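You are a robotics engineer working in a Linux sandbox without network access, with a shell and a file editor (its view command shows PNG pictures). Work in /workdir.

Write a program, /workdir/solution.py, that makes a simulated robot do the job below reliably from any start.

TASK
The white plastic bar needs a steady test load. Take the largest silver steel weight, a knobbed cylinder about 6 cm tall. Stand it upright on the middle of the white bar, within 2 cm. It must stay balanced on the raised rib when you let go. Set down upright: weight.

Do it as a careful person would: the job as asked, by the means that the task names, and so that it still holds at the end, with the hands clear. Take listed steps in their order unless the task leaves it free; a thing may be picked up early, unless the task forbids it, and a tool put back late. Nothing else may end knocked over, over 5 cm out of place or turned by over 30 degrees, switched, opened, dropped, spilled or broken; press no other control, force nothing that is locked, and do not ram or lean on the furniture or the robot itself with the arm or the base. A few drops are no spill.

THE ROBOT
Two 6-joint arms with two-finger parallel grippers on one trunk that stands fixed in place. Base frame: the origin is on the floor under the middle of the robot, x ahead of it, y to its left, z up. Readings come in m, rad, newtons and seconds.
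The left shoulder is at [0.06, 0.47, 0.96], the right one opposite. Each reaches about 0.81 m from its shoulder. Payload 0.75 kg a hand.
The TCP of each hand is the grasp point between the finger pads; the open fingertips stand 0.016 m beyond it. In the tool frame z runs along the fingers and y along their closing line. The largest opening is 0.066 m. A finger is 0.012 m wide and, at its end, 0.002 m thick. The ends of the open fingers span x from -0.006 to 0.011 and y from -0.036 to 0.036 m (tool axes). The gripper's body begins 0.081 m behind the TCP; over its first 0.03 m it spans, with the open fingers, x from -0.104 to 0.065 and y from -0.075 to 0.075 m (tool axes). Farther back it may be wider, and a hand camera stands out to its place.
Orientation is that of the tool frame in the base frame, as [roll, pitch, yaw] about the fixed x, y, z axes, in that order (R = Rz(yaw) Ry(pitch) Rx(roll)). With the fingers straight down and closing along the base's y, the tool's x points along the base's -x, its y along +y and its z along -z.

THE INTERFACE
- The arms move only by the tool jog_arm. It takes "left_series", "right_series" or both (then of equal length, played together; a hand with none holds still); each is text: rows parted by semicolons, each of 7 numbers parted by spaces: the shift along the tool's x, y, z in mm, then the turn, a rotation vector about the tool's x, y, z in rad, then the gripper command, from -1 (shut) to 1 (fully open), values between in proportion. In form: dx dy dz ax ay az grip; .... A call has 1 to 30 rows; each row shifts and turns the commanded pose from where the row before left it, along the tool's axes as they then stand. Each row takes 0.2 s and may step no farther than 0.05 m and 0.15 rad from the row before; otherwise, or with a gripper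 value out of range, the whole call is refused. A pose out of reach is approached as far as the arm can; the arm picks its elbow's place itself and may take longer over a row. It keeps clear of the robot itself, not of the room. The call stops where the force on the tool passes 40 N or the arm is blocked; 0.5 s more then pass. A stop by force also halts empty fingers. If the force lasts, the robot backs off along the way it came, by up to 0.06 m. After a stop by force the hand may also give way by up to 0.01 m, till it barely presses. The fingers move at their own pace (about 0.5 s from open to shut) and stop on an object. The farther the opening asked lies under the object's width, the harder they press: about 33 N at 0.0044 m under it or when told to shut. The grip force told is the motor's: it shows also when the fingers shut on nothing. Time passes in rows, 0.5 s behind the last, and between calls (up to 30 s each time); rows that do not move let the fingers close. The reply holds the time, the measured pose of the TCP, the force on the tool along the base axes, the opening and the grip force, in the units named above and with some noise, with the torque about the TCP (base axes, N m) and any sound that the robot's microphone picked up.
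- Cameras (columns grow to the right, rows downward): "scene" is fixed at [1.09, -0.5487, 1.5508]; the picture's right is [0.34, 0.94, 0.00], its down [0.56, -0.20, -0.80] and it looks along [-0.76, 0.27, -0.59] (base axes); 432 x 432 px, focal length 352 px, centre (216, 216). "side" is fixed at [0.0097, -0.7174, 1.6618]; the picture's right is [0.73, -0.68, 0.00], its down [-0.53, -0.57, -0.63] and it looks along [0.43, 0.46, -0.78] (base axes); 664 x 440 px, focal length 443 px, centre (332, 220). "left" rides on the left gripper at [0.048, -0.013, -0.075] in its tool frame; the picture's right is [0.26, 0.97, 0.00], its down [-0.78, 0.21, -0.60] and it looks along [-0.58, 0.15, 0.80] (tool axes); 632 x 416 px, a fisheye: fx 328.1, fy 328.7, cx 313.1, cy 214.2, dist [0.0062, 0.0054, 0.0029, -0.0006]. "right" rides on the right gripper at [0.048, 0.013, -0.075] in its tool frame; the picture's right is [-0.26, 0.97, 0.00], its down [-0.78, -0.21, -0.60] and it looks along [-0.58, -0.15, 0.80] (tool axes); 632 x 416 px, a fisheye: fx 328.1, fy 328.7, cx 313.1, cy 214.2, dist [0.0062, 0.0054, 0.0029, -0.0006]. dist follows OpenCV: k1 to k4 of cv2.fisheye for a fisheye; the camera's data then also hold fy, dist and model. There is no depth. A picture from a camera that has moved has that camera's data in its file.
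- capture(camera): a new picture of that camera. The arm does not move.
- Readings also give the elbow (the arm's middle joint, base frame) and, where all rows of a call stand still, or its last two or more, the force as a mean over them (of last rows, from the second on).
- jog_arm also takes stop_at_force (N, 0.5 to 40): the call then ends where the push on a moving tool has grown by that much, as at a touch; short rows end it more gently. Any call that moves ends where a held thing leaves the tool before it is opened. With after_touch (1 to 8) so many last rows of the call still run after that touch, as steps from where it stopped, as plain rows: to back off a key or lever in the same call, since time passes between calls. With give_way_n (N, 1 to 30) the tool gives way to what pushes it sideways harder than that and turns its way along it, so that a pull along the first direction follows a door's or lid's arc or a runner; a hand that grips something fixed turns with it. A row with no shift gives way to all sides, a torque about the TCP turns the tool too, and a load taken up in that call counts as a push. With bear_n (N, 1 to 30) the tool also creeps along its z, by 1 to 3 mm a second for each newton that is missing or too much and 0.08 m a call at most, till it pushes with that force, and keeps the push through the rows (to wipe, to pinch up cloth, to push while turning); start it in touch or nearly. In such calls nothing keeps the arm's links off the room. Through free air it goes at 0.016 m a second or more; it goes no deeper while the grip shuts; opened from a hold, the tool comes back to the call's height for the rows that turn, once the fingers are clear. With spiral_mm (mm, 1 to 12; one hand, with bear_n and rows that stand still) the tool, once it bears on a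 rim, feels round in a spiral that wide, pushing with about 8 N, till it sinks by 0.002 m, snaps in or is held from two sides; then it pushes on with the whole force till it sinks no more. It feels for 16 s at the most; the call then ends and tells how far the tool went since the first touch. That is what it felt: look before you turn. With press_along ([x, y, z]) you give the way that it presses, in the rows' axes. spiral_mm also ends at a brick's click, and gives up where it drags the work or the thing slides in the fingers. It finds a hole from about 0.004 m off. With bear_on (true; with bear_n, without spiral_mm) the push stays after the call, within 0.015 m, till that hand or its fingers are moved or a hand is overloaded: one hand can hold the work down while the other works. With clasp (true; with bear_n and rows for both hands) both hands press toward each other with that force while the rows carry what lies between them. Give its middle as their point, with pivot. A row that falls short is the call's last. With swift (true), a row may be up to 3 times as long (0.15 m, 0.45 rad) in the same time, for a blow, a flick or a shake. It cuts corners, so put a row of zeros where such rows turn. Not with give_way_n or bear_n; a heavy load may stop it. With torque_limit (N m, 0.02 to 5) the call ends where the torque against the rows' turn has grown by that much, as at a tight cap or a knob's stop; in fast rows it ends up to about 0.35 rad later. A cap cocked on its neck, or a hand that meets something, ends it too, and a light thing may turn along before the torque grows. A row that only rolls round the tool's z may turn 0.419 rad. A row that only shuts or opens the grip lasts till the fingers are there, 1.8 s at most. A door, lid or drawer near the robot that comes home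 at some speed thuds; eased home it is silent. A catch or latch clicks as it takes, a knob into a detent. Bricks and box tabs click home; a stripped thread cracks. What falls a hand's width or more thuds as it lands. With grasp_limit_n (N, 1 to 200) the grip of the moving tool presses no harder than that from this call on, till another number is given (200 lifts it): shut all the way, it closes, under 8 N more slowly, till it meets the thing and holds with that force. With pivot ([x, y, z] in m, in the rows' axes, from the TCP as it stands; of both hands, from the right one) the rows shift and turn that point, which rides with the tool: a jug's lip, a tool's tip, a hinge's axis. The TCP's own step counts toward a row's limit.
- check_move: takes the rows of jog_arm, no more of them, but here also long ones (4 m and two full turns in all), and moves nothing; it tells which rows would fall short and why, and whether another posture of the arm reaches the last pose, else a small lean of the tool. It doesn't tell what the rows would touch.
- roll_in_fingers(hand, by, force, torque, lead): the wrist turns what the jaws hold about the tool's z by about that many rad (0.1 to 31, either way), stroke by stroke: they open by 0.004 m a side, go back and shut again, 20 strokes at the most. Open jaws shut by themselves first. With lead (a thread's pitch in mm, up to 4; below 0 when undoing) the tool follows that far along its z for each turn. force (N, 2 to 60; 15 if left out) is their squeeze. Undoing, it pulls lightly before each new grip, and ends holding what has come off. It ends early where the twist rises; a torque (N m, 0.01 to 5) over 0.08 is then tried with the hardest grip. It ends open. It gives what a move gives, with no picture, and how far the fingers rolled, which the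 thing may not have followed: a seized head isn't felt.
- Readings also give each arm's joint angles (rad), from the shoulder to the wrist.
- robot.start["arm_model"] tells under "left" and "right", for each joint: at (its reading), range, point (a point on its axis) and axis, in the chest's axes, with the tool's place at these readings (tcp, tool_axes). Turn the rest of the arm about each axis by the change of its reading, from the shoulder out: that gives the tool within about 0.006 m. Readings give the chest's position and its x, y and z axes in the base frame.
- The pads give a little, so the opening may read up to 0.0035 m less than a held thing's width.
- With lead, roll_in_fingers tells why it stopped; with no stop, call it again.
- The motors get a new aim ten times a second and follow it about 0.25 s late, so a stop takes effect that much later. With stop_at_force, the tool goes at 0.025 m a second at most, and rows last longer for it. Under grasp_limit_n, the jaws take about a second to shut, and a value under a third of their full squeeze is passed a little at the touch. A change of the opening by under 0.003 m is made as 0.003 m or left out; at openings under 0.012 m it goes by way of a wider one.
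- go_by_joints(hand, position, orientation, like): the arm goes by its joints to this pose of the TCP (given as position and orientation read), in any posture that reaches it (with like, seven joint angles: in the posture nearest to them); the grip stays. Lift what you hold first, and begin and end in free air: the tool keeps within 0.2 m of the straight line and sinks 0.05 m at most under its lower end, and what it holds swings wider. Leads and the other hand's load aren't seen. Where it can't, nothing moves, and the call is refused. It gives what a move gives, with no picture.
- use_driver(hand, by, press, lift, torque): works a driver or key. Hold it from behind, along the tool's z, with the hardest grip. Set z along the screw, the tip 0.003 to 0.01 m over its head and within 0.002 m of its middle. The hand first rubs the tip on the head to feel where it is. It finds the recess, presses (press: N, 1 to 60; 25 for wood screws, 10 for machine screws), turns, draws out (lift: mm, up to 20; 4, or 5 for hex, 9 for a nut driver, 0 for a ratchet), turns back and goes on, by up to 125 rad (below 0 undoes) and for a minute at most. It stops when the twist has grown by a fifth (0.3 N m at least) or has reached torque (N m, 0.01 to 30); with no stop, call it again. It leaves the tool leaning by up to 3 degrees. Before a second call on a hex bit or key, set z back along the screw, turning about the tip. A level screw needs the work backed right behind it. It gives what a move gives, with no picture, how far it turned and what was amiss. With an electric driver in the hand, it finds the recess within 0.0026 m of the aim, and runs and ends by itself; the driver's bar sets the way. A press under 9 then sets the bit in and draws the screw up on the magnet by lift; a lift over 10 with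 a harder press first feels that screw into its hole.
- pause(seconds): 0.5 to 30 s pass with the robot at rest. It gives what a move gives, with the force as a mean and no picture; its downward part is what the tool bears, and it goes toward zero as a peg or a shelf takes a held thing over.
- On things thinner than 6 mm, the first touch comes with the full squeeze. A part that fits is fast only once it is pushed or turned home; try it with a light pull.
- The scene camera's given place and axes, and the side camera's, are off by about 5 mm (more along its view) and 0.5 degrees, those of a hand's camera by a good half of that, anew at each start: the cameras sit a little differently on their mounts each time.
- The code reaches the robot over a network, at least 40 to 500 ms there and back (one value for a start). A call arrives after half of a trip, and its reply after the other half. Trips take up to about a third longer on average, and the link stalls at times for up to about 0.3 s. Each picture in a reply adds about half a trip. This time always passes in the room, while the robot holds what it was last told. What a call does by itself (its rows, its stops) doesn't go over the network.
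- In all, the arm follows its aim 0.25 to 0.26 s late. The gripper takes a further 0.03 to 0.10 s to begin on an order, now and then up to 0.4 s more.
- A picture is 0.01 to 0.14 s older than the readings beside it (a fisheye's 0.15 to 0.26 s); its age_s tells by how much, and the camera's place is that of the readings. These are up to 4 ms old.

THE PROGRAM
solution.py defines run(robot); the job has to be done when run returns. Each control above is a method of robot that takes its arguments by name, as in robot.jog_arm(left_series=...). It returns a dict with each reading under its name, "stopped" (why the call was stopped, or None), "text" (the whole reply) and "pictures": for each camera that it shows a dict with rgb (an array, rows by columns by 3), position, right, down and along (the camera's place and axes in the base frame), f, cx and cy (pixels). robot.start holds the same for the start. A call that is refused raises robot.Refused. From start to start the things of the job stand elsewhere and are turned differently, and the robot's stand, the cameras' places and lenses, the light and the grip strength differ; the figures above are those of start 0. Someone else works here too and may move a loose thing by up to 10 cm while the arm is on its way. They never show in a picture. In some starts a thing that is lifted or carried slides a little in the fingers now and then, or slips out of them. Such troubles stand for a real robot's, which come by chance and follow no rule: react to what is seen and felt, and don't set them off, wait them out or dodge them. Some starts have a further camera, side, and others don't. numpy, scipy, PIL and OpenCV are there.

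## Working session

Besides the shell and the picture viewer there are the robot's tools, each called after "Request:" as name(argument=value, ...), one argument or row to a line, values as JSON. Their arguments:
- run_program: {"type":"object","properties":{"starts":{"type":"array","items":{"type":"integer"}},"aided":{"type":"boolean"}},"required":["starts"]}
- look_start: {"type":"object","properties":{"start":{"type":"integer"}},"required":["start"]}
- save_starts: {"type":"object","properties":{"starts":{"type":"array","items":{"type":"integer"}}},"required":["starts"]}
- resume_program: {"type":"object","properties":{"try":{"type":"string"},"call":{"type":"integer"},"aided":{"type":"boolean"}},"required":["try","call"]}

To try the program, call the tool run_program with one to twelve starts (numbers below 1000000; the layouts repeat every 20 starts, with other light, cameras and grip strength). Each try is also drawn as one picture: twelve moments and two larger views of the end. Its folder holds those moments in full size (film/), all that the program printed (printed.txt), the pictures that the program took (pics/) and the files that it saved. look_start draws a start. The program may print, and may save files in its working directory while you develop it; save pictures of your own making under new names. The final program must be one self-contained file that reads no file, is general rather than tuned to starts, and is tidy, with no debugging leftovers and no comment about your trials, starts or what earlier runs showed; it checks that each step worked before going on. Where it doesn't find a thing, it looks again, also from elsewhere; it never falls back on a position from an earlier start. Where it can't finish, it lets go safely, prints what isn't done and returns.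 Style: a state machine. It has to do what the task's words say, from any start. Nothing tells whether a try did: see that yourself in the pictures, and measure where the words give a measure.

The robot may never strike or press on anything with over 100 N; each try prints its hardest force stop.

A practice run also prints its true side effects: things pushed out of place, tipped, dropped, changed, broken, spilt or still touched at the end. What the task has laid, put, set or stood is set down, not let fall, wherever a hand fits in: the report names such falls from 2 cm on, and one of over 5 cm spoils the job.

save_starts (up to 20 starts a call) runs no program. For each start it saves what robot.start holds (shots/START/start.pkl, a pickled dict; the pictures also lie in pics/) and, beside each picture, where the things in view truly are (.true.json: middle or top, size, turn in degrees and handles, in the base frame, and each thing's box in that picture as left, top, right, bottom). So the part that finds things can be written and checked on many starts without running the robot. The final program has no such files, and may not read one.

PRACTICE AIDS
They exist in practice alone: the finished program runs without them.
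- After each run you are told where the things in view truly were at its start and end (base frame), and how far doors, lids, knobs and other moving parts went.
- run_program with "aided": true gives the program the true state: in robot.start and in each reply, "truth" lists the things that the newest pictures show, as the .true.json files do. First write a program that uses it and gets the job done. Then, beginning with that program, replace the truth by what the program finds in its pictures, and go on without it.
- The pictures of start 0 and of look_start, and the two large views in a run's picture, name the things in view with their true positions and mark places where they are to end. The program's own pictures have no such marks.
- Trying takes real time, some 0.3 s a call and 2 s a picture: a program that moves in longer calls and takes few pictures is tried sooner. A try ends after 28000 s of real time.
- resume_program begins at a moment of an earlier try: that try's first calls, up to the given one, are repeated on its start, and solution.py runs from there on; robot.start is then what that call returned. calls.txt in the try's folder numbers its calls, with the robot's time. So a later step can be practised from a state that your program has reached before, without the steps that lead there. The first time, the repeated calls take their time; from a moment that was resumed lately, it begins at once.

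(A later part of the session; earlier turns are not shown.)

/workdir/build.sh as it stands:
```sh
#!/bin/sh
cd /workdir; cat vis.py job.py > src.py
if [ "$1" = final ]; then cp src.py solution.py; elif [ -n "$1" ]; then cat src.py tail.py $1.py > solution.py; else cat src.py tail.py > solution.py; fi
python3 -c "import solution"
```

```bash
cd /workdir && sed -n 418,785p job.py
```

```text
    """The state machine: each state is the method of its name, which gives the next state."""

    VISITS = 16     # to any one state, at the most

    def __init__(self, robot):
        self.robot = robot
        self.arms = [Arm(robot, "left"), Arm(robot, "right")]
        self.fixed_cameras = [name for name in robot.start["pictures"] if name not in ("left", "right")]
        self.stance = Stance(self.arms[0])
        self.weight = self.bar = None
        self.held = None            # the weight's pose in the tool frame
        self.origin = None          # the weight's pose before it was picked up
        self.stopover = None        # where the weight is left for the other arm
        self.weight_doubt = self.bar_doubt = FIRST_DOUBT
        self.setbacks = 0           # since the weight was picked up

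    @property
    def arm(self):
        return self.stance.arm

    @property
    def seat(self):
        return self.bar.out(Bar.HEIGHT * UP)

    @property
    def clearance(self):
        """Of the weight over the bench."""
        return Weight.lowest(self.weight) - Weight.lowest(self.origin)

    @property
    def grips_body(self):
        return self.arm.holds and -0.0045 < self.arm.opening - 2 * Weight.RADIUS < 0.002

    @property
    def seated(self):
        along, across, height = self.bar.into(self.weight.p)
        return (abs(along) < 0.018 and abs(across) < 0.005 and abs(height - Bar.HEIGHT) < 0.004
                and angle_between(self.weight.axis, UP) < 0.06)

    def run(self):
        state, visits = State.SURVEY, collections.Counter()
        while state not in (State.DONE, State.GIVE_UP):
            visits[state] += 1
            if visits[state] > self.VISITS:
                print(f"Tried too often to {state.value}.")
                break
            try:
                state = getattr(self, state.name.lower())()
            except (Hindered, self.robot.Refused) as reason:
                print(f"Hindered while trying to {state.value}: {reason}")
                state = State.RECOVER
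        self.finish(state is State.DONE)

    def finish(self, done):
        """Leaves nothing in the fingers and the hand clear, and says how things stand."""
        for step in (self.put_back, self.set_aside, self.set_aside):
            with contextlib.suppress(Hindered, self.robot.Refused):
                if self.arm.holds:
                    step()
        with contextlib.suppress(Hindered, self.robot.Refused):
            if not self.arm.holds:
                self.park(self.arm)
        print("The weight stands on the middle of the rib." if done else "Not done: the weight is not on the rib.")

    # -------- seeing

    def fixed_views(self):
        return [View(self.robot.capture(camera=name)["pictures"][name]) for name in self.fixed_cameras]

    def all_views(self):
        return self.fixed_views() + [arm.look() for arm in self.arms]

    def bench_views(self):
        return [(view, bench_grey(view)) for view in self.all_views()]

    def see_resting_weight(self, doubt):
        """Looks at the weight on the bench with the hand's camera."""
        weight = follow(self.arm.look(), Weight, self.weight, doubt)
        if weight is not None:
            self.weight = self.arm.level_by(weight) @ weight
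        return weight is not None

    def see_held_weight(self, view):
        """Finds how the weight sits in the fingers, where it may have slid or swung. True if it sits firmly."""
        if not self.grips_body:
            return False
        guess = self.arm.pose @ self.held
        match = track(view, Weight, guess, 0.004, 0.03)
        for slid, lean in ((0.0, 0.1), (0.012, 0.1), (0.006, 0.25)):
            if match.score < 0.5:
                match = best_of([match, track(view, Weight, guess.shifted(-slid * UP), 0.012, lean)])
        if match.score < (0.38 if np.linalg.norm(match.pose.p - guess.p) < 0.003 else 0.45):
            return False
        self.weight, self.held = match.pose, self.arm.pose.inverse() @ match.pose
        return self.weight.into(self.arm.pose.p)[2] < 0.051

    def see_bar(self, view):
        bar = follow(view, Bar, self.bar, self.bar_doubt, [(Weight, self.weight)])
        if bar is not None:
            change = self.arm.level_by(bar)
            self.bar, self.weight, self.bar_doubt = change @ bar, change @ self.weight, 0.005
        return bar is not None

    def stands_on_rib(self, doubt):
        view = self.arm.look()
        weight = follow(view, Weight, self.weight, doubt)
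        if weight is None:
            return False
        self.weight, self.bar_doubt = weight, doubt
        return self.see_bar(view) and self.seated

    # -------- moving

    @staticmethod
    def park(arm, bearing=0.0):
        """Takes the empty hand up and in, with the fingers straight down."""
        goal = arm.tool_at(arm.place(bearing, 0.30, TRAVEL_Z + 0.08), 0.0)
        if np.linalg.norm(arm.reading.p - goal.p) > 0.04 or angle_between(arm.pose.axis, goal.axis) > 0.2:
            with contextlib.suppress(Hindered):
                arm.rise_to(TRAVEL_Z - 0.02)
            arm.trim = np.eye(3)
            arm.travel(goal)

    def lift_to(self, clearance):
        self.arm.rise_by(clearance - self.clearance)
        self.weight = self.arm.pose @ self.held

    def carry_to(self, base, speed=0.07):
        """Moves the hand so that the held weight is upright with its underside at base."""
        attitude = turn(self.arm.sweep(self.weight.p, base)) @ self.arm.attitude
        if angle_between(attitude @ self.held.axis, UP) > 0.03:
            attitude = swing(attitude @ self.held.axis, UP) @ attitude
        self.arm.move(Pose(base - attitude @ self.held.p, attitude), speed)
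        self.weight = self.arm.pose @ self.held

    def back_off(self):
        self.arm.rise_by(0.02)
        self.arm.shift(0.03 * UP - 0.08 * level(self.arm.pose.axis), 0.05)

    # -------- the states

    def survey(self):
        """Looks from where the hands are, then from one lookout after another."""
        for lookout in (None, 0.0, 0.7, 1.2, -0.5):
            if lookout is not None:
                for arm in self.arms:
                    self.park(arm, -np.sign(arm.shoulder[1]) * lookout)
            views = self.all_views()
            bar = agreed([match for view in views for match in seek_bar(view)], self.bar)
            if bar is None:
                continue
            matches = [match for view in views for match in seek_weight(view)]
            if self.weight is not None and sum(match.score > 0.55 for match in matches) < 2:
                for view in views:
                    matches += seek_fallen_weight(view, self.weight.p) + seek_weight_on(view, bar)
            weight = agreed([m for m in matches if Bar.distance(bar, m.pose.out(Weight.MIDDLE)) > 0.01], self.weight)
            if weight is not None:
                self.weight, self.bar = weight, bar
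                return State.DONE if self.seated else State.PLAN
        print("The weight or the bar is not to be found.")
        return State.GIVE_UP

    def plan(self):
        """One arm does it all if it can; else it takes the weight to where the other arm reaches well."""
        again = self.origin is not None and apart(self.origin.p, self.weight.p) < 0.02
        self.weight_doubt = min(self.weight_doubt + 0.015, 2 * FIRST_DOUBT) if again else FIRST_DOUBT
        self.origin, self.stopover = self.weight, None
        if fallen(self.weight):
            stance, strain = best_righting(self.arms, self.weight, self.bar, self.bench_views())
        else:
            stance, strain = best_stance(self.arms, self.weight.p, self.seat, self.bar)
            if strain > EASY_STRETCH:
                relay = best_relay(self.arms, self.weight.p, self.bar, self.bench_views())
                if relay[1] < strain - 0.01:
                    stance, strain, self.stopover = relay
        if strain == np.inf:
            print("No way to move the weight is found from here.")
            for arm in self.arms:
                self.park(arm)
            return State.SURVEY
        self.stance = stance
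        for arm in self.arms:
            if arm is not self.arm:
                self.park(arm)
        if angle_between(self.arm.pose.axis, -UP) > 0.2:
            self.park(self.arm, self.arm.bearing(self.weight.p))
        return State.APPROACH

    def approach(self):
        """Goes in by short steps and looks after each, as the weight may be moved at any time."""
        arm = self.arm
        arm.set_grip(Arm.OPEN)
        first = station(self.stance.grasp(self.weight), *STATIONS[0][:2])
        arm.move(first.shifted((TRAVEL_Z - first.p[2]) * UP), 0.15)
        doubt = self.weight_doubt
        for back, up, tolerance in STATIONS:
            for _ in range(4):
                before, goal = arm.pose.p, station(self.stance.grasp(self.weight), back, up)
                arm.move(goal if up > 0.02 else Pose(goal.p, arm.attitude))
                if not self.see_resting_weight(max(doubt, 0.004 + 0.12 * np.linalg.norm(arm.pose.p - before))):
                    return State.RECOVER
                doubt = 0.0
                goal = station(self.stance.grasp(self.weight), back, up)
                if up < 0.05 and arm.upthrust > 12 and arm.pose.p[2] > max(before[2] - 0.0015, goal.p[2] + 0.002):
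                    raise Hindered("the hand rests on something")
                if np.linalg.norm(goal.p - arm.pose.p) < tolerance:
                    break
        return State.GRASP if np.linalg.norm(goal.p - arm.pose.p) < 0.007 else State.RECOVER

    def grasp(self):
        self.origin, self.setbacks = self.weight, 0
        self.held = self.arm.pose.inverse() @ self.weight
        self.arm.set_grip(0.0)
        if self.see_held_weight(self.arm.look()) and angle_between(self.weight.axis, self.origin.axis) < 0.15:
            return State.TURN_UP if fallen(self.origin) else State.CARRY
        self.arm.set_grip(Arm.OPEN)
        return State.RECOVER

    def carry(self):
        """Takes the weight to the stopover or just short of the rib's middle, and never higher than it need be."""
        goal = self.seat - 0.01 * self.arm.outward(self.seat) if self.stopover is None else self.stopover
        for _ in range(14):
            way, room = level(goal - self.weight.p), apart(self.weight.p, self.bar.p) - BAR_ZONE
            step, height = way / (1 + np.linalg.norm(way) // (BAR_ZONE + 0.025)), CARRY_GAP
            if any(apart(self.weight.p + t * step, self.bar.p) < BAR_ZONE for t in (0.0, 0.5, 1.0)):
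                step, height = (room * unit(way), height) if room > 0.02 else (step, CROSSING)
            if self.grips_body:
                self.lift_to(height)
            if not self.see_held_weight(self.arm.look()):
                return State.RECOVER
            if np.linalg.norm(way) < 0.015 and self.clearance < height + 0.01:
                return State.ALIGN if self.stopover is None else State.SET_ASIDE
            if self.clearance > height - 0.006:
                self.carry_to(self.weight.p + step + (height - self.clearance) * UP)
            elif room > -0.01:      # it is too far out to be lifted
                self.carry_to(self.weight.p - 0.02 * self.arm.outward(self.weight.p) + 0.01 * UP)
        return State.RECOVER

    def align(self):
        """Finds the bar from close by and brings the weight over its middle."""
        self.bar_doubt = FIRST_DOUBT + 0.01 * self.setbacks
        for _ in range(6):
            view = self.arm.look()
            if not (self.see_held_weight(view) and self.see_bar(view)):
                return State.RECOVER
            way = self.seat + CARRY_GAP * UP - self.weight.p
            if way[2] > 0.006:
                self.arm.rise_by(way[2])
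            elif np.linalg.norm(way[:2]) < 0.02:
                return State.LOWER
            else:
                self.carry_to(self.weight.p + way, 0.05)
                self.bar_doubt += 0.12 * np.linalg.norm(way)
        return State.RECOVER

    def lower(self):
        """Steers the weight's middle over the rib's middle line while it sinks."""
        for _ in range(40):
            view = self.arm.look()
            if not (self.see_held_weight(view) and self.see_bar(view)):
                return State.RECOVER
            along, across, _ = self.bar.into(self.weight.out(Weight.MIDDLE))
            if Weight.lowest(self.weight) < self.seat[2] + 0.0006:
                if abs(across) < 0.0025 and abs(along) < 0.012 and angle_between(self.weight.axis, UP) < 0.09:
                    return State.RELEASE
                self.lift_to(self.clearance + 0.012)
            along, across, gap = self.bar.into(self.weight.p) - Bar.HEIGHT * UP
            centred = abs(across) < 0.001 + 0.3 * gap and abs(along) < 0.005 + 0.3 * gap
            sink = np.clip(0.4 * gap, 0.002, 0.012) if centred else 0.0
            self.carry_to(self.weight.p - 0.8 * self.bar.R @ [along, across, 0.0] - sink * UP)
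        return State.RECOVER

    def release(self):
        """Loosens the grip a little first, so that a weight that starts to tip can be caught again."""
        arm = self.arm
        arm.set_grip(arm.opening + 0.005)
        if not self.stands_on_rib(0.005):
            arm.set_grip(0.0)
            return State.RECOVER
        arm.set_grip(Arm.OPEN)
        self.back_off()
        return State.CHECK

    def check(self):
        self.robot.pause(seconds=2.0)
        for doubt in (0.015, 0.03):
            if self.stands_on_rib(doubt):
                return State.DONE
            self.arm.rise_by(0.02)
        self.park(self.arm, self.arm.bearing(self.weight.p))
        return State.SURVEY

    def turn_up(self):
        """Lifts the fallen weight and turns it on its way to the spot, then mends what the turn lacks."""
        arm, height = self.arm, Weight.lowest(self.origin) + TURNING_HEIGHT
        turned = self.stance.turning(self.origin) @ self.stance.grasp(self.origin).R
        arm.rise_to(height)
        if not self.see_held_weight(arm.look()):
            return State.RECOVER
        arm.move(Pose(np.r_[self.stance.spot[:2], height], turned))
        if not self.see_held_weight(arm.look()):
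            return State.RECOVER
        if angle_between(self.weight.axis, UP) < 0.6:
            arm.move(Pose(arm.pose.p, settling(self.weight) @ turned))
        return State.SET_ASIDE

    def put_back(self):
        """Needs no picture: the hand goes so high that the weight clears the rib even if it hangs by its knob."""
        arm = self.arm
        if apart(arm.pose.p, self.bar.p) < BAR_ZONE:
            arm.rise_to(Weight.lowest(self.origin) + CROSSING + 0.05)
            grasp = self.stance.grasp(self.origin)
            arm.move(Pose(np.r_[grasp.p[:2], arm.pose.p[2]], grasp.R))
        return State.SET_ASIDE

    def set_aside(self):
        """Lowers the weight and lets go on two of three signs: the hand lags, it is low, it is pushed up."""
        arm, lost = self.arm, 0.0
        for _ in range(30):
            self.weight = arm.pose @ self.held
            sink, before, eased = np.clip(0.5 * self.clearance, 0.004, 0.012), arm.pose.p[2], arm.upthrust > -2
            arm.shift(-sink * UP)
            sunk = before - arm.pose.p[2]
            lost = lost + sink - sunk if eased and sunk < 0.4 * sink else 0.0
            if not arm.holds or sum([lost > 0.007, self.clearance < 0.015, arm.upthrust > 10]) >= 2:
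                break
        else:
            if self.clearance > 0.005:
                return State.RECOVER
        arm.set_grip(Arm.OPEN)
        self.weight = self.weight.turned(settling(self.weight), self.weight.p)
        self.weight = self.weight.shifted(-self.clearance * UP)
        self.back_off()
        return State.PLAN if self.see_resting_weight(0.02) else State.RECOVER

    def recover(self):
        """An empty hand gets clear and starts anew. A full one tries again, or else sets the weight down."""
        arm = self.arm
        if self.weight is None:
            return State.SURVEY
        if not arm.holds:
            with contextlib.suppress(Hindered):
                if arm.grip < Arm.OPEN:
                    arm.rise_by(0.02)
                    arm.set_grip(Arm.OPEN)
                if arm.pose.p[2] < TRAVEL_Z - 0.05:
                    self.back_off()
            self.park(arm, arm.bearing(self.weight.p))
            return State.SURVEY
        self.setbacks += 1
        if self.setbacks > 3 or not self.grips_body:
            return State.PUT_BACK if self.setbacks < 6 else State.SET_ASIDE
        arm.rise_by(0.012)
        view = arm.look()
        if not self.see_held_weight(view):
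            return State.PUT_BACK
        if fallen(self.origin):
            return State.TURN_UP
        self.bar_doubt = FIRST_DOUBT + 0.01 * self.setbacks
        if apart(self.weight.p, self.bar.p) < BAR_ZONE and not self.see_bar(view):
            self.bar = agreed([m for v in self.fixed_views() + [view] for m in seek_bar(v)], self.bar) or self.bar
            if self.arm.stretch(self.stance.tool(self.seat)) > FULL_STRETCH:
                return State.PUT_BACK
        return State.CARRY


def run(robot):
    Job(robot).run()
```

```bash
cd /workdir && cat tail.py drop.py res.py knock.py lg.py ends.py; ls -d runs/* 2>/dev/null | tail -5; ls
```

```text
# ==== practice logging
import pickle as _pk, time as _tm
_T=[];_P=[];_S={}
def _o(*a): _T.append(' '.join(map(str,a)))
def _mm(v): return (np.asarray(v)*1000).round(1).tolist()
class _Robot:
    def __init__(s,r): s.r=r; s.start=r.start; s.Refused=r.Refused; s.truth(r.start)
    def truth(s,rep):
        for t in rep.get('truth') or []:
            if t['name']=='500 g test weight': _S['w']=np.array(t['centre']);_S['t']=t.get('tilt')
            if t['name']=='white bar': _S['b']=np.array(t['centre']);_S['y']=t.get('yaw')
    def capture(s,camera):
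        rep=s.r.capture(camera=camera); s.truth(rep); _S['n']=_S.get('n',0)+1
        _P.append(dict(cam=camera,pic=rep['pictures'][camera],truth=rep.get('truth'),calls=[]))
        _o('  pic',len(_P)-1,camera,'call',_S['n'],*(['TRUE w',_S['w'],'tilt',_S['t'],'w-seat',((_S['w']-_S['b'])*1000-[0,0,50]).round().tolist(),'bar',_S['b'],_S['y']] if rep.get('truth') else []))
        return rep
    def __getattr__(s,n):
        f=getattr(s.r,n)
        def g(**k):
            rep=f(**k); _S['n']=_S.get('n',0)+1; _S['rep']=rep
            for l in rep.get('text','').split('\n'):
                if 'reach' in l or 'sound' in l or 'heard' in l or 'stopped' in l or 'thud' in l: _o('  !!',l)
            return rep
        return g
def _wrap(owner,name,after):
    f=owner[name] if isinstance(owner,dict) else getattr(owner,name)
    def g(*a,**k):
        r=None
        try:
            r=f(*a,**k); return r
        finally: after(r,*a,**k)
    if isinstance(owner,dict): owner[name]=g
    else: setattr(owner,name,g)
def _moved(r,a,goal,*x):
    rep=_S['rep']; s,b=a.stretch(a.reading),a.joints[5]
    _o('  move',a.side[0],'t',rep['clock'],'at',a.reading.p.round(3).tolist(),'miss',_mm(a.reading.p-goal.p),'lead',_mm(a.aim.p-a.reading.p),'rot',np.degrees(rotvec_of(a.pose.R@goal.R.T)).round(1).tolist(),'st %.3f bend %.0f'%(s,np.degrees(b)),'F',np.round(rep[a.side+'_contact_force']).tolist(),'w',a.opening,'j',np.round(rep[a.side+'_joint angles'][4:],2).tolist())
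_wrap(Arm,'move',_moved)
_J=[]
def _played(r,a,poses):
    rep=_S['rep']; _J.append(dict(side=a.side,aim=(a.aim.p,a.aim.R),read=(a.reading.p,a.reading.R),q=a.joints,F=rep[a.side+'_contact_force'],M=rep[a.side+'_ft_torque'],holds=a.holds,n=len(poses),path=[(p.p,p.R) for p in poses],stopped=rep['stopped']))
_wrap(Arm,'play',_played)
_wrap(Arm,'set_grip',lambda r,a,o:_o('  grip',round(o,4),'->',a.opening,_S['rep'][a.side+'_grip_force']))
def _looked(v,a):
    _P[-1].update(camera=(v.camera.p,v.camera.R),tool=(a.pose.p,a.pose.R),opening=a.opening); v.n=len(_P)-1
_wrap(Arm,'look',_looked)
def _tracked(m,view,model,guess,reach,lean,others=()):
    if _S.get('seek'): return
    _o('    track',model.__name__,'reach %.3f lean %.2f score %.2f seen %.2f'%(reach,lean,m.score,m.seen),'shift',_mm(m.pose.p-guess.p),'turn %.1f'%np.degrees(angle_between(m.pose.axis,guess.axis)))
    if hasattr(view,'n'): _P[view.n]['calls'].append((model.__name__,(guess.p,guess.R),reach,lean,(m.pose.p,m.pose.R),m.score))
_wrap(globals(),'track',_tracked)
def _seekwrap(f):
    def g(view,model,*a,**k):
        _S['seek']=1; r=f(view,model,*a,**k); _S['seek']=0
        _o('    seek',model.__name__,[(round(m.score,2),m.pose.p.round(3).tolist()) for m in r[:3]]); return r
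    return g
seek=_seekwrap(seek)
def _barseen(r,j,view):
    if r: _o('    rel',_mm(j.bar.into(j.weight.out(Weight.MIDDLE))-[0,0,.067]),'tilt %.1f'%np.degrees(angle_between(j.weight.axis,UP)),'trim',np.degrees(rotvec_of(j.arm.trim)).round(1).tolist())
_wrap(Job,'see_bar',_barseen)
_wrap(Job,'see_held_weight',lambda r,j,v:r and _o('    held',_mm(j.held.out(0.035*UP)),'axis',j.held.axis.round(3).tolist()))
_SEQ=[]
def _state(r,j,n=None):
    _SEQ.append(n); x=''
    if n=='plan' and isinstance(j.stance,Righting): s=j.stance; x='%s lean %.0f roll %.1f flip %d yaw %.0f spot %s'%(j.arm.side,np.degrees(s.lean),s.roll,s.flip,np.degrees(s.yaw),s.spot.round(3)); _SEQ[-1]+='(%s lean%.0f)'%(j.arm.side[0],np.degrees(s.lean))
    elif n=='plan': x='%s pitch %.0f swerve %.0f stop %s'%(j.arm.side,np.degrees(j.stance.pitch),np.degrees(j.stance.swerve),None if j.stopover is None else j.stopover.round(3)); _SEQ[-1]+='(%s%.0f/%.0f%s)'%(j.arm.side[0],np.degrees(j.stance.pitch),np.degrees(j.stance.swerve),'' if j.stopover is None else ' relay')
    _o('STATE',n,'->',r,x)
for _s in State:
    if hasattr(Job,_s.name.lower()) : _wrap(Job,_s.name.lower(),lambda r,j,n=_s.name.lower():_state(r,j,n))
def run(robot):
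    try: Job(_Robot(robot)).run()
    finally:
        open('out.txt','w').write('\n'.join(_T)); _pk.dump(_P,open('log.pkl','wb')); _pk.dump(dict(J=_J,model=robot.start['arm_model'],chest=(robot.start['chest position'],robot.start['chest axes'])),open('joints.pkl','wb')); print(' '.join(_SEQ))


# ==== practice: let go over the bar once
_carry_to=Job.carry_to
def _dropping(j,base,speed=0.07):
    if 'dropped' not in _S and j.stopover is None and apart(base,j.bar.p)<0.03:
        _S['dropped']=1
        k=int(abs(j.robot.start['left_joint angles'][0]*1000+j.robot.start['pictures']['scene']['position'][0]*1e4))%6
        d=(0.01,0.02,0.03,0.04,0.05,0.06)[k]
        goal=np.r_[(j.bar.p+d*unit(level(j.weight.p-j.bar.p)))[:2],base[2]]
        w=j.weight
        _carry_to(j,goal,speed); j.weight=w
        j.arm.look(); _o('DROP at',d); print('drop at',d)
        j.arm.set_grip(0.044); j.arm.look(); 
        j.arm.set_grip(0.044); j.robot.capture(camera='scene')
        j.arm.aim=j.arm.reading
        raise Hindered('dropped on purpose')
    return _carry_to(j,base,speed)
Job.carry_to=_dropping


# ==== practice: resume after a loss
_init=Job.__init__
def _resumed(j,robot):
    _init(j,robot); j.weight=Pose([0.42,0.03,0.8]); j.fixed_cameras=['scene','side']
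Job.__init__=_resumed

# ==== practice only: lay the weight over after the first grasp
_carry=Job.carry
def _knock(j):
    if _S.get('knocked'): return _carry(j)
    _S['knocked']=1
    rng=np.random.default_rng(int(j.robot.start['pictures']['scene']['rgb'].sum()))
    a=j.arm; j.lift_to(0.035)
    j.carry_to(j.weight.p+level(j.bar.p-j.weight.p)*rng.uniform(0,.3)-[rng.uniform(0,.05),0,0])
    for _ in range(200):
        th=rng.uniform(0,2*np.pi); d=np.array([np.cos(th),np.sin(th),0])
        g=Pose(a.pose.p,turn(np.cross(UP,d)*0.8)@a.pose.R); low=Pose(np.r_[g.p[:2],.845],g.R)
        if all(a.stretch(p)<.57 and a.wrist_allows(p) for p in a.path(a.pose,g,.05,.1)) and low.out(GRIPPER)[:,2].min()>.803: break
    print('knock toward %.0f'%np.degrees(th))
    a.move(g); a.shift((.848-a.pose.p[2])*UP); a.shift((.848-a.pose.p[2])*UP); a.set_grip(Arm.OPEN); a.shift(-0.05*a.pose.axis+0.04*UP)
    return State.RECOVER
Job.carry=_knock
import sys,re
# compact view of a practice log: lg.py run first last
L=open(f'runs/{sys.argv[1]}/out.txt').read().split('\n'); out=[]; cur=''
for l in L:
    l=l.replace('.0,',',').replace('.0]',']').replace(', ',',')
    s=l.strip()
    if s.startswith('move'):
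        m=re.match(r'move (\w) t (\S+) at (\S+) miss (\S+) lead (\S+) rot (\S+) st (\S+) bend (\S+) F (\S+) w (\S+)',s)
        r=lambda x:'['+','.join('%.0f'%float(v) for v in x[1:-1].split(','))+']'
        out.append(f"{m[1]} {m[3]} miss{r(m[4])} lead{r(m[5])} rot{r(m[6])} F{m[9]}")
    elif s.startswith('pic'):
        m=re.match(r'pic (\d+) (\w+) call (\d+)(?: TRUE w .* tilt (\S+) w-seat (\S+) bar)?',s)
        t=f" | p{m[1]}c{m[3]}"+('' if m[2] in('left','right') else m[2])+(f" T{m[5]}{m[4]}°" if m[4] else '')
        if out and '|' not in out[-1] and not out[-1].startswith('STATE'): out[-1]+=t
        else: out.append(t)
    elif s.startswith('track'):
        m=re.match(r'track (\w)\w+ reach (\S+) lean \S+ score (\S+) seen (\S+) shift (\S+)',s)
        out[-1]+=f" {m[1]}{m[3][1:]}"+(f"/{m[4][1:]}" if m[1]=='B' else '')+f"~{max(abs(float(v)) for v in m[5][1:-1].split(',')):.0f}"
    elif s.startswith('held'): 
        m=re.match(r'held (\S+)',s); out[-1]+=' h'+'['+','.join('%.0f'%float(v) for v in m[1][1:-1].split(','))+']'
    elif s.startswith('rel'): m=re.match(r'rel (\S+) tilt (\S+)',s); out[-1]+=f" rel{m[1]}{m[2]}°"
    elif s.startswith('seek'): out.append('  '+s[:s.find('])',s.find('])')+2)+2])
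    else: out.append(s)
a=int(sys.argv[2]) if len(sys.argv)>2 else 0; b=int(sys.argv[3]) if len(sys.argv)>3 else 999
for i,l in enumerate(out):
    if a<=i<b or (a<0 and i>=len(out)+a): print(i,l)
import sys,glob,re
# per try: lowering rounds, last offsets before release, smallest scores
for d in sorted(glob.glob(f'runs/{sys.argv[1]}_*')):
    L=open(d+'/out.txt').read().split('\n')
    ia=[i for i,l in enumerate(L) if l.startswith('STATE carry -> State.ALIGN')]
    il=[i for i,l in enumerate(L) if l.startswith('STATE lower')]
    if not ia or not il: print(d,'no lower'); continue
    seg=L[ia[-1]:il[-1]]
    rel=[l.split('trim')[0].strip()[4:] for l in seg if l.strip().startswith('rel')]
    B=[(float(m[1]),float(m[2])) for l in seg for m in [re.search(r'track Bar.*score (\S+) seen (\S+)',l)] if m]
    W=[float(m[1]) for l in seg for m in [re.search(r'track Weight.*score (\S+)',l)] if m]
    after=[l.split('trim')[0].strip()[4:] for l in L[il[-1]:] if l.strip().startswith('rel')]
    print(d[5:],'n',len(rel),'first',rel[0],'last',rel[-1],'| B1',max(B[:5]),'Bmin',min(b for b,_ in B[5:]),'Wmin',min(W),'| after',after[-1] if after else None)
runs/031_start11
runs/031_start12
runs/031_start13
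runs/031_start16
runs/031_start8
a.py
b.py
build.sh
c1.py
c2.py
c3.py
c4.py
c5.py
cal.pkl
d1.py
d2.py
dev.py
drop.py
e1.py
e2.py
e3.py
ends.py
fits.pkl
fs.py
fz.py
jf.py
jl.pkl
jl.py
job.py
job_v1.py
job_v2.py
job_v3.py
job_v4.py
job_v5.py
job_v6.py
job_v7.py
knock.py
lg.py
mont.py
ov.py
p1.py
p2.py
p3.py
p4.py
p5.py
pics
q1.py
q2.py
q3.py
q4.py
q5.py
res.py
runs
sh.py
shots
show.sh
solution.py
src.py
start0
t1.py
t2.py
t3.py
tail.py
test_gbj.py
v
vis.py
vis_v1.py
vis_v2.py
vis_v3.py
vis_v4.py
vis_v5.py
```

```bash
cd /workdir && export OMP_NUM_THREADS=1 && ./build.sh final && wc -l solution.py && grep -c dropped solution.py; ./build.sh && wc -l solution.py
```

```text
1304 solution.py
0
1378 solution.py
```

Request:
run_program(
  starts=[500,503,506,509,511,517],
)

```text
start 500: the program ran to its end; ended at 176 s after 101 calls; force stops 0; side effects: none; picture: runs/032_start500/film.png
truly, at the start (base frame, m): 500 g test weight middle [0.53, -0.12, 0.831], turned -90.0 degrees; white bar middle [0.55, 0.08, 0.818], turned -90.0 degrees; meter switch middle [0.663, -0.267, 0.857], turned to 60.0 degrees (shut 0.0, open 60.0); log button middle [0.637, -0.335, 0.852], slid to -0.0 (shut 0.0, open 0.004); tare button middle [0.675, -0.313, 0.852], slid to -0.0 (shut 0.0, open 0.004); plus jog button middle [0.642, 0.273, 0.856], slid to -0.0 (shut 0.0, open 0.004); clear button middle [0.675, -0.357, 0.852], slid to -0.0 (shut 0.0, open 0.004); minus jog button middle [0.642, 0.313, 0.856], slid to -0.0 (shut 0.0, open 0.004); unit dial middle [0.663, -0.403, 0.857], turned to -40.0 degrees (shut -40.0, open 40.0); stop knob middle [0.693, 0.249, 0.879], slid to 0.0 (shut 0.0, open 0.008); sweep button middle [0.642, 0.357, 0.856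], slid to -0.0 (shut 0.0, open 0.004); rubber tip middle [0.795, -0.175, 0.937], turned -90.0 degrees; home button middle [0.642, 0.397, 0.856], slid to -0.0 (shut 0.0, open 0.004); touch probe middle [0.795, -0.175, 0.872], turned -90.0 degrees
truly, at the end (base frame, m): 500 g test weight middle [0.548, 0.081, 0.868], turned -67.0 degrees; white bar middle [0.55, 0.08, 0.818], turned -90.0 degrees; go button middle [0.642, 0.437, 0.856], slid to -0.0 (shut 0.0, open 0.004); home button middle [0.642, 0.397, 0.856], slid to -0.0 (shut 0.0, open 0.004); sweep button middle [0.642, 0.357, 0.856], slid to -0.0 (shut 0.0, open 0.004); unit dial middle [0.663, -0.403, 0.857], turned to -40.0 degrees (shut -40.0, open 40.0); log button middle [0.637, -0.335, 0.852], slid to -0.0 (shut 0.0, open 0.004); minus jog button middle [0.642, 0.313, 0.856], slid to -0.0 (shut 0.0, open 0.004); drive switch middle [0.689, 0.433, 0.861], turned to 60.0 degrees (shut 0.0, open 60.0); 20 g test weight middle [0.64, -0.513, 0.819], turned -90.0 degrees; 50 g test weight middle [0.64, -0.541, 0.822], turned -90.0 degrees; 100 g test weight middle [0.64, -0.575, 0.826], turned -90.0 degrees; speed dial middle [0.689, 0.373, 0.861], turned to 40.0 degrees (shut -40.0, open 40.0); thin bar middle [0.65, 0.585, 0.818], turned -87.0 degrees; plus jog button middle [0.642, 0.273, 0.856], slid to -0.0 (shut 0.0, open 0.004); clear button middle [0.675, -0.357, 0.852], slid to -0.0 (shut 0.0, open 0.004)
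truly, parts that move: meter switch turns from 0 (shut) to 60 (open) degrees: 60 at the start, 60 to 60 on the way, 60 at the end; log button slides from 0 (shut) to 4 (open) mm: -0 at the start, -0 to -0 on the way, -0 at the end; tare button slides from 0 (shut) to 4 (open) mm: -0 at the start, -0 to -0 on the way, -0 at the end; plus jog button slides from 0 (shut) to 4 (open) mm: -0 at the start, -0 to -0 on the way, -0 at the end; clear button slides from 0 (shut) to 4 (open) mm: -0 at the start, -0 to -0 on the way, -0 at the end; minus jog button slides from 0 (shut) to 4 (open) mm: -0 at the start, -0 to -0 on the way, -0 at the end; unit dial turns from -40 (shut) to 40 (open) degrees: -40 at the start, -40 to -40 on the way, -40 at the end; stop knob slides from 0 (shut) to 8 (open) mm: 0 at the start, 0 to 0 on the way, 0 at the end
The weight stands on the middle of the rib.
survey plan(r50/-12 relay) approach grasp carry set_aside plan(l50/12) approach grasp carry align lower release check

start 503: the program ran to its end; ended at 243 s after 150 calls; force stops 0; side effects: none; picture: runs/032_start503/film.png
truly, at the start (base frame, m): 500 g test weight middle [0.43, -0.12, 0.831], turned -90.0 degrees; white bar middle [0.45, 0.08, 0.818], turned -90.0 degrees; meter switch middle [0.563, -0.267, 0.857], turned to 60.0 degrees (shut 0.0, open 60.0); log button middle [0.537, -0.335, 0.852], slid to -0.0 (shut 0.0, open 0.004); tare button middle [0.575, -0.313, 0.852], slid to -0.0 (shut 0.0, open 0.004); clear button middle [0.575, -0.357, 0.852], slid to -0.0 (shut 0.0, open 0.004); rubber tip middle [0.695, -0.175, 0.937], turned -90.0 degrees; plus jog button middle [0.542, 0.273, 0.856], slid to -0.0 (shut 0.0, open 0.004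); unit dial middle [0.563, -0.403, 0.857], turned to -40.0 degrees (shut -40.0, open 40.0); stop knob middle [0.593, 0.249, 0.879], slid to 0.0 (shut 0.0, open 0.008); minus jog button middle [0.542, 0.313, 0.856], slid to -0.0 (shut 0.0, open 0.004); touch probe middle [0.695, -0.175, 0.872], turned -90.0 degrees; turntable middle [0.704, 0.0, 0.909], turned to 90.0 degrees (shut 0.0, open 90.0); force plate middle [0.722, 0.0, 0.937], slid to -0.0 (shut 0.0, open 0.0); probe stand middle [0.695, -0.175, 0.827], turned -90.0 degrees
truly, at the end (base frame, m): 500 g test weight middle [0.449, 0.081, 0.868], turned -70.0 degrees; white bar middle [0.45, 0.08, 0.818], turned -90.0 degrees; unit dial middle [0.563, -0.403, 0.857], turned to -40.0 degrees (shut -40.0, open 40.0); log button middle [0.537, -0.335, 0.852], slid to -0.0 (shut 0.0, open 0.004); 20 g test weight middle [0.54, -0.513, 0.819], turned -90.0 degrees; 50 g test weight middle [0.54, -0.541, 0.822], turned -90.0 degrees; 100 g test weight middle [0.54, -0.575, 0.826], turned -90.0 degrees; clear button middle [0.575, -0.357, 0.852], slid to -0.0 (shut 0.0, open 0.004); plus jog button middle [0.542, 0.273, 0.856], slid to -0.0 (shut 0.0, open 0.004); 200 g test weight middle [0.54, -0.615, 0.831], turned -90.0 degrees; weight block middle [0.54, -0.569, 0.808], turned -90.0 degrees; tare button middle [0.575, -0.313, 0.852], slid to -0.0 (shut 0.0, open 0.004); meter switch middle [0.563, -0.267, 0.857], turned to 60.0 degrees (shut 0.0, open 60.0); stop knob middle [0.593, 0.249, 0.879], slid to 0.0 (shut 0.0, open 0.008); angle dial middle [0.631, 0.307, 0.861], turned to 120.0 degrees (shut -120.0, open 120.0); test log card middle [0.645, -0.6, 0.8], turned -86.0 degrees
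truly, parts that move: meter switch turns from 0 (shut) to 60 (open) degrees: 60 at the start, 60 to 60 on the way, 60 at the end; log button slides from 0 (shut) to 4 (open) mm: -0 at the start, -0 to -0 on the way, -0 at the end; tare button slides from 0 (shut) to 4 (open) mm: -0 at the start, -0 to -0 on the way, -0 at the end; clear button slides from 0 (shut) to 4 (open) mm: -0 at the start, -0 to -0 on the way, -0 at the end; plus jog button slides from 0 (shut) to 4 (open) mm: -0 at the start, -0 to -0 on the way, -0 at the end; unit dial turns from -40 (shut) to 40 (open) degrees: -40 at the start, -40 to -40 on the way, -40 at the end; stop knob slides from 0 (shut) to 8 (open) mm: 0 at the start, 0 to 0 on the way, 0 at the end; minus jog button slides from 0 (shut) to 4 (open) mm: -0 at the start, -0 to -0 on the way, -0 at the end
The weight stands on the middle of the rib.
survey plan(r35/0 relay) approach grasp carry set_aside plan(l50/-12) approach grasp carry align lower release check survey plan(l35/0) approach grasp carry align lower release check

start 506: the program ran to its end; ended at 154 s after 112 calls; force stops 0; side effects: none; picture: runs/032_start506/film.png
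truly, at the start (base frame, m): 500 g test weight middle [0.43, -0.12, 0.831], turned -90.0 degrees; white bar middle [0.45, 0.08, 0.818], turned -90.0 degrees; meter switch middle [0.563, -0.267, 0.857], turned to 60.0 degrees (shut 0.0, open 60.0); log button middle [0.537, -0.335, 0.852], slid to -0.0 (shut 0.0, open 0.004); tare button middle [0.575, -0.313, 0.852], slid to -0.0 (shut 0.0, open 0.004); plus jog button middle [0.542, 0.273, 0.856], slid to -0.0 (shut 0.0, open 0.004); clear button middle [0.575, -0.357, 0.852], slid to -0.0 (shut 0.0, open 0.004); stop knob middle [0.593, 0.249, 0.879], slid to 0.0 (shut 0.0, open 0.008); rubber tip middle [0.695, -0.175, 0.937], turned -90.0 degrees; touch probe middle [0.695, -0.175, 0.872], turned -90.0 degrees; probe stand middle [0.695, -0.175, 0.827], turned -90.0 degrees; angle dial middle [0.631, 0.307, 0.861], turned to 120.0 degrees (shut -120.0, open 120.0); home button middle [0.542, 0.397, 0.856], slid to -0.0 (shut 0.0, open 0.004); turntable middle [0.704, 0.0, 0.909], turned to 90.0 degrees (shut 0.0, open 90.0); force plate middle [0.722, 0.0, 0.937], slid to -0.0 (shut 0.0, open 0.0); go button middle [0.542, 0.437, 0.856], slid to -0.0 (shut 0.0, open 0.004)
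truly, at the end (base frame, m): 500 g test weight middle [0.451, 0.081, 0.868], turned -68.0 degrees; white bar middle [0.45, 0.08, 0.818], turned -90.0 degrees; go button middle [0.542, 0.437, 0.856], slid to -0.0 (shut 0.0, open 0.004); home button middle [0.542, 0.397, 0.856], slid to -0.0 (shut 0.0, open 0.004); sweep button middle [0.542, 0.357, 0.856], slid to -0.0 (shut 0.0, open 0.004); unit dial middle [0.563, -0.403, 0.857], turned to -40.0 degrees (shut -40.0, open 40.0); drive switch middle [0.589, 0.433, 0.861], turned to 60.0 degrees (shut 0.0, open 60.0); log button middle [0.537, -0.335, 0.852], slid to -0.0 (shut 0.0, open 0.004); minus jog button middle [0.542, 0.313, 0.856], slid to -0.0 (shut 0.0, open 0.004); speed dial middle [0.589, 0.373, 0.861], turned to 40.0 degrees (shut -40.0, open 40.0); 20 g test weight middle [0.54, -0.513, 0.819], turned -90.0 degrees; 50 g test weight middle [0.54, -0.541, 0.822], turned -90.0 degrees; 100 g test weight middle [0.54, -0.575, 0.826], turned -90.0 degrees; clear button middle [0.575, -0.357, 0.852], slid to -0.0 (shut 0.0, open 0.004); thin bar middle [0.55, 0.585, 0.818], turned -87.0 degrees; plus jog button middle [0.542, 0.273, 0.856], slid to -0.0 (shut 0.0, open 0.004)
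truly, parts that move: meter switch turns from 0 (shut) to 60 (open) degrees: 60 at the start, 60 to 60 on the way, 60 at the end; log button slides from 0 (shut) to 4 (open) mm: -0 at the start, -0 to -0 on the way, -0 at the end; tare button slides from 0 (shut) to 4 (open) mm: -0 at the start, -0 to -0 on the way, -0 at the end; plus jog button slides from 0 (shut) to 4 (open) mm: -0 at the start, -0 to -0 on the way, -0 at the end; clear button slides from 0 (shut) to 4 (open) mm: -0 at the start, -0 to -0 on the way, -0 at the end; stop knob slides from 0 (shut) to 8 (open) mm: 0 at the start, 0 to 0 on the way, 0 at the end; angle dial turns from -120 (shut) to 120 (open) degrees: 120 at the start, 120 to 120 on the way, 120 at the end; home button slides from 0 (shut) to 4 (open) mm: -0 at the start, -0 to -0 on the way, -0 at the end
The weight stands on the middle of the rib.
survey plan(r30/0 relay) approach grasp carry set_aside plan(l50/-12) approach grasp carry align lower release check

start 509: the program ran to its end; ended at 154 s after 95 calls; force stops 0; side effects: none; picture: runs/032_start509/film.png
truly, at the start (base frame, m): 500 g test weight middle [0.43, -0.12, 0.831], turned -90.0 degrees; white bar middle [0.45, 0.08, 0.818], turned -90.0 degrees; meter switch middle [0.563, -0.267, 0.857], turned to 60.0 degrees (shut 0.0, open 60.0); log button middle [0.537, -0.335, 0.852], slid to -0.0 (shut 0.0, open 0.004); plus jog button middle [0.542, 0.273, 0.856], slid to -0.0 (shut 0.0, open 0.004); tare button middle [0.575, -0.313, 0.852], slid to -0.0 (shut 0.0, open 0.004); stop knob middle [0.593, 0.249, 0.879], slid to 0.0 (shut 0.0, open 0.008); minus jog button middle [0.542, 0.313, 0.856], slid to -0.0 (shut 0.0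, open 0.004); clear button middle [0.575, -0.357, 0.852], slid to -0.0 (shut 0.0, open 0.004); unit dial middle [0.563, -0.403, 0.857], turned to -40.0 degrees (shut -40.0, open 40.0); sweep button middle [0.542, 0.357, 0.856], slid to -0.0 (shut 0.0, open 0.004); rubber tip middle [0.695, -0.175, 0.937], turned -90.0 degrees; home button middle [0.542, 0.397, 0.856], slid to -0.0 (shut 0.0, open 0.004); angle dial middle [0.631, 0.307, 0.861], turned to 120.0 degrees (shut -120.0, open 120.0); speed dial middle [0.589, 0.373, 0.861], turned to 40.0 degrees (shut -40.0, open 40.0); touch probe middle [0.695, -0.175, 0.872], turned -90.0 degrees
truly, at the end (base frame, m): 500 g test weight middle [0.449, 0.081, 0.868], turned -65.0 degrees; white bar middle [0.45, 0.08, 0.818], turned -90.0 degrees; unit dial middle [0.563, -0.403, 0.857], turned to -40.0 degrees (shut -40.0, open 40.0); log button middle [0.537, -0.335, 0.852], slid to -0.0 (shut 0.0, open 0.004); minus jog button middle [0.542, 0.313, 0.856], slid to -0.0 (shut 0.0, open 0.004); 20 g test weight middle [0.54, -0.513, 0.819], turned -90.0 degrees; 50 g test weight middle [0.54, -0.541, 0.822], turned -90.0 degrees; 100 g test weight middle [0.54, -0.575, 0.826], turned -90.0 degrees; clear button middle [0.575, -0.357, 0.852], slid to -0.0 (shut 0.0, open 0.004); plus jog button middle [0.542, 0.273, 0.856], slid to -0.0 (shut 0.0, open 0.004); 200 g test weight middle [0.54, -0.615, 0.831], turned -90.0 degrees; weight block middle [0.54, -0.569, 0.808], turned -90.0 degrees; tare button middle [0.575, -0.313, 0.852], slid to -0.0 (shut 0.0, open 0.004); meter switch middle [0.563, -0.267, 0.857], turned to 60.0 degrees (shut 0.0, open 60.0); stop knob middle [0.593, 0.249, 0.879], slid to 0.0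 (shut 0.0, open 0.008); angle dial middle [0.631, 0.307, 0.861], turned to 120.0 degrees (shut -120.0, open 120.0)
truly, parts that move: meter switch turns from 0 (shut) to 60 (open) degrees: 60 at the start, 60 to 60 on the way, 60 at the end; log button slides from 0 (shut) to 4 (open) mm: -0 at the start, -0 to -0 on the way, -0 at the end; plus jog button slides from 0 (shut) to 4 (open) mm: -0 at the start, -0 to -0 on the way, -0 at the end; tare button slides from 0 (shut) to 4 (open) mm: -0 at the start, -0 to -0 on the way, -0 at the end; stop knob slides from 0 (shut) to 8 (open) mm: 0 at the start, 0 to 0 on the way, 0 at the end; minus jog button slides from 0 (shut) to 4 (open) mm: -0 at the start, -0 to -0 on the way, -0 at the end; clear button slides from 0 (shut) to 4 (open) mm: -0 at the start, -0 to -0 on the way, -0 at the end; unit dial turns from -40 (shut) to 40 (open) degrees: -40 at the start, -40 to -40 on the way, -40 at the end
The weight stands on the middle of the rib.
survey plan(r35/0 relay) approach grasp carry set_aside plan(l35/0) approach grasp carry align lower release check

start 511: the program ran to its end; ended at 283 s after 167 calls; force stops 0; side effects: none; picture: runs/032_start511/film.png
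truly, at the start (base frame, m): 500 g test weight middle [0.53, -0.07, 0.831], turned -90.0 degrees; white bar middle [0.55, 0.13, 0.818], turned -90.0 degrees; 200 g test weight middle [0.64, -0.565, 0.831], turned -90.0 degrees; 100 g test weight middle [0.64, -0.525, 0.826], turned -90.0 degrees; self-inking stamp middle [0.75, -0.695, 0.832], turned -90.0 degrees; weight block middle [0.64, -0.519, 0.808], turned -90.0 degrees; plus jog button middle [0.642, 0.323, 0.856], slid to -0.0 (shut 0.0, open 0.004); 50 g test weight middle [0.64, -0.491, 0.822], turned -90.0 degrees; minus jog button middle [0.642, 0.363, 0.856], slid to -0.0 (shut 0.0, open 0.004); stop knob middle [0.693, 0.299, 0.879], slid to 0.0 (shut 0.0, open 0.008); 20 g test weight middle [0.64, -0.463, 0.819], turned -90.0 degrees; sweep button middle [0.642, 0.407, 0.856], slid to -0.0 (shut 0.0, open 0.004); test log card middle [0.745, -0.55, 0.8], turned -86.0 degrees
truly, at the end (base frame, m): 500 g test weight middle [0.549, 0.132, 0.868], turned -42.0 degrees; white bar middle [0.55, 0.13, 0.818], turned -90.0 degrees; plus jog button middle [0.642, 0.323, 0.856], slid to -0.0 (shut 0.0, open 0.004); drive switch middle [0.689, 0.483, 0.861], turned to 60.0 degrees (shut 0.0, open 60.0); speed dial middle [0.689, 0.423, 0.861], turned to 40.0 degrees (shut -40.0, open 40.0); 50 g test weight middle [0.64, -0.491, 0.822], turned -90.0 degrees; 100 g test weight middle [0.64, -0.525, 0.826], turned -90.0 degrees; 20 g test weight middle [0.64, -0.463, 0.819], turned -90.0 degrees; 200 g test weight middle [0.64, -0.565, 0.831], turned -90.0 degrees; unit dial middle [0.663, -0.353, 0.857], turned to -40.0 degrees (shut -40.0, open 40.0); weight block middle [0.64, -0.519, 0.808],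 turned -90.0 degrees; log button middle [0.637, -0.285, 0.852], slid to -0.0 (shut 0.0, open 0.004); stop knob middle [0.693, 0.299, 0.879], slid to 0.0 (shut 0.0, open 0.008); thin bar middle [0.65, 0.635, 0.818], turned -87.0 degrees; clear button middle [0.675, -0.307, 0.852], slid to -0.0 (shut 0.0, open 0.004); angle dial middle [0.731, 0.357, 0.861], turned to 120.0 degrees (shut -120.0, open 120.0)
truly, parts that move: plus jog button slides from 0 (shut) to 4 (open) mm: -0 at the start, -0 to -0 on the way, -0 at the end; minus jog button slides from 0 (shut) to 4 (open) mm: -0 at the start, -0 to -0 on the way, -0 at the end; stop knob slides from 0 (shut) to 8 (open) mm: 0 at the start, 0 to 0 on the way, 0 at the end; sweep button slides from 0 (shut) to 4 (open) mm: -0 at the start, -0 to -0 on the way, -0 at the end; drive switch turns from 0 (shut) to 60 (open) degrees: 60 at the start, 60 to 60 on the way, 60 at the end; speed dial turns from -40 (shut) to 40 (open) degrees: 40 at the start, 40 to 40 on the way, 40 at the end; angle dial turns from -120 (shut) to 120 (open) degrees: 120 at the start, 120 to 120 on the way, 120 at the end; log button slides from 0 (shut) to 4 (open) mm: -0 at the start, -0 to -0 on the way, -0 at the end
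The weight stands on the middle of the rib.
survey plan(r50/-12 relay) approach recover survey plan(r50/-12 relay) approach grasp carry set_aside plan(l50/-12) approach grasp carry recover put_back set_aside plan(l50/-12) approach grasp carry align lower release check

start 517: the program ran to its end; ended at 146 s after 90 calls; force stops 0; side effects: none; picture: runs/032_start517/film.png
truly, at the start (base frame, m): 500 g test weight middle [0.43, -0.12, 0.831], turned -90.0 degrees; white bar middle [0.45, 0.08, 0.818], turned -90.0 degrees; plus jog button middle [0.542, 0.273, 0.856], slid to -0.0 (shut 0.0, open 0.004); meter switch middle [0.563, -0.267, 0.857], turned to 60.0 degrees (shut 0.0, open 60.0); stop knob middle [0.593, 0.249, 0.879], slid to 0.0 (shut 0.0, open 0.008); minus jog button middle [0.542, 0.313, 0.856], slid to -0.0 (shut 0.0, open 0.004); log button middle [0.537, -0.335, 0.852], slid to -0.0 (shut 0.0, open 0.004); tare button middle [0.575, -0.313, 0.852], slid to -0.0 (shut 0.0, open 0.004); sweep button middle [0.542, 0.357, 0.856], slid to -0.0 (shut 0.0, open 0.004); clear button middle [0.575, -0.357, 0.852], slid to -0.0 (shut 0.0, open 0.004); rubber tip middle [0.695, -0.175, 0.937], turned -90.0 degrees; angle dial middle [0.631, 0.307, 0.861], turned to 120.0 degrees (shut -120.0, open 120.0); home button middle [0.542, 0.397, 0.856], slid to -0.0 (shut 0.0, open 0.004); unit dial middle [0.563, -0.403, 0.857], turned to -40.0 degrees (shut -40.0, open 40.0); turntable middle [0.704, 0.0, 0.909], turned to 90.0 degrees (shut 0.0, open 90.0); touch probe middle [0.695, -0.175, 0.872], turned -90.0 degrees
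truly, at the end (base frame, m): 500 g test weight middle [0.449, 0.081, 0.868], turned -68.0 degrees; white bar middle [0.45, 0.08, 0.818], turned -90.0 degrees; home button middle [0.542, 0.397, 0.856], slid to -0.0 (shut 0.0, open 0.004); sweep button middle [0.542, 0.357, 0.856], slid to -0.0 (shut 0.0, open 0.004); unit dial middle [0.563, -0.403, 0.857], turned to -40.0 degrees (shut -40.0, open 40.0); log button middle [0.537, -0.335, 0.852], slid to -0.0 (shut 0.0, open 0.004); minus jog button middle [0.542, 0.313, 0.856], slid to -0.0 (shut 0.0, open 0.004); 20 g test weight middle [0.54, -0.513, 0.819], turned -90.0 degrees; 50 g test weight middle [0.54, -0.541, 0.822], turned -90.0 degrees; 100 g test weight middle [0.54, -0.575, 0.826], turned -90.0 degrees; clear button middle [0.575, -0.357, 0.852], slid to -0.0 (shut 0.0, open 0.004); 200 g test weight middle [0.54, -0.615, 0.831], turned -90.0 degrees; weight block middle [0.54, -0.569, 0.808], turned -90.0 degrees; plus jog button middle [0.542, 0.273, 0.856], slid to -0.0 (shut 0.0, open 0.004); tare button middle [0.575, -0.313, 0.852], slid to -0.0 (shut 0.0, open 0.004); meter switch middle [0.563, -0.267, 0.857], turned to 60.0 degrees (shut 0.0, open 60.0)
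truly, parts that move: plus jog button slides from 0 (shut) to 4 (open) mm: -0 at the start, -0 to -0 on the way, -0 at the end; meter switch turns from 0 (shut) to 60 (open) degrees: 60 at the start, 60 to 60 on the way, 60 at the end; stop knob slides from 0 (shut) to 8 (open) mm: 0 at the start, 0 to 0 on the way, 0 at the end; minus jog button slides from 0 (shut) to 4 (open) mm: -0 at the start, -0 to -0 on the way, -0 at the end; log button slides from 0 (shut) to 4 (open) mm: -0 at the start, -0 to -0 on the way, -0 at the end; tare button slides from 0 (shut) to 4 (open) mm: -0 at the start, -0 to -0 on the way, -0 at the end; sweep button slides from 0 (shut) to 4 (open) mm: -0 at the start, -0 to -0 on the way, -0 at the end; clear button slides from 0 (shut) to 4 (open) mm: -0 at the start, -0 to -0 on the way, -0 at the end
The weight stands on the middle of the rib.
survey plan(r30/0 relay) approach grasp carry set_aside plan(l50/-12) approach grasp carry align lower release check
```

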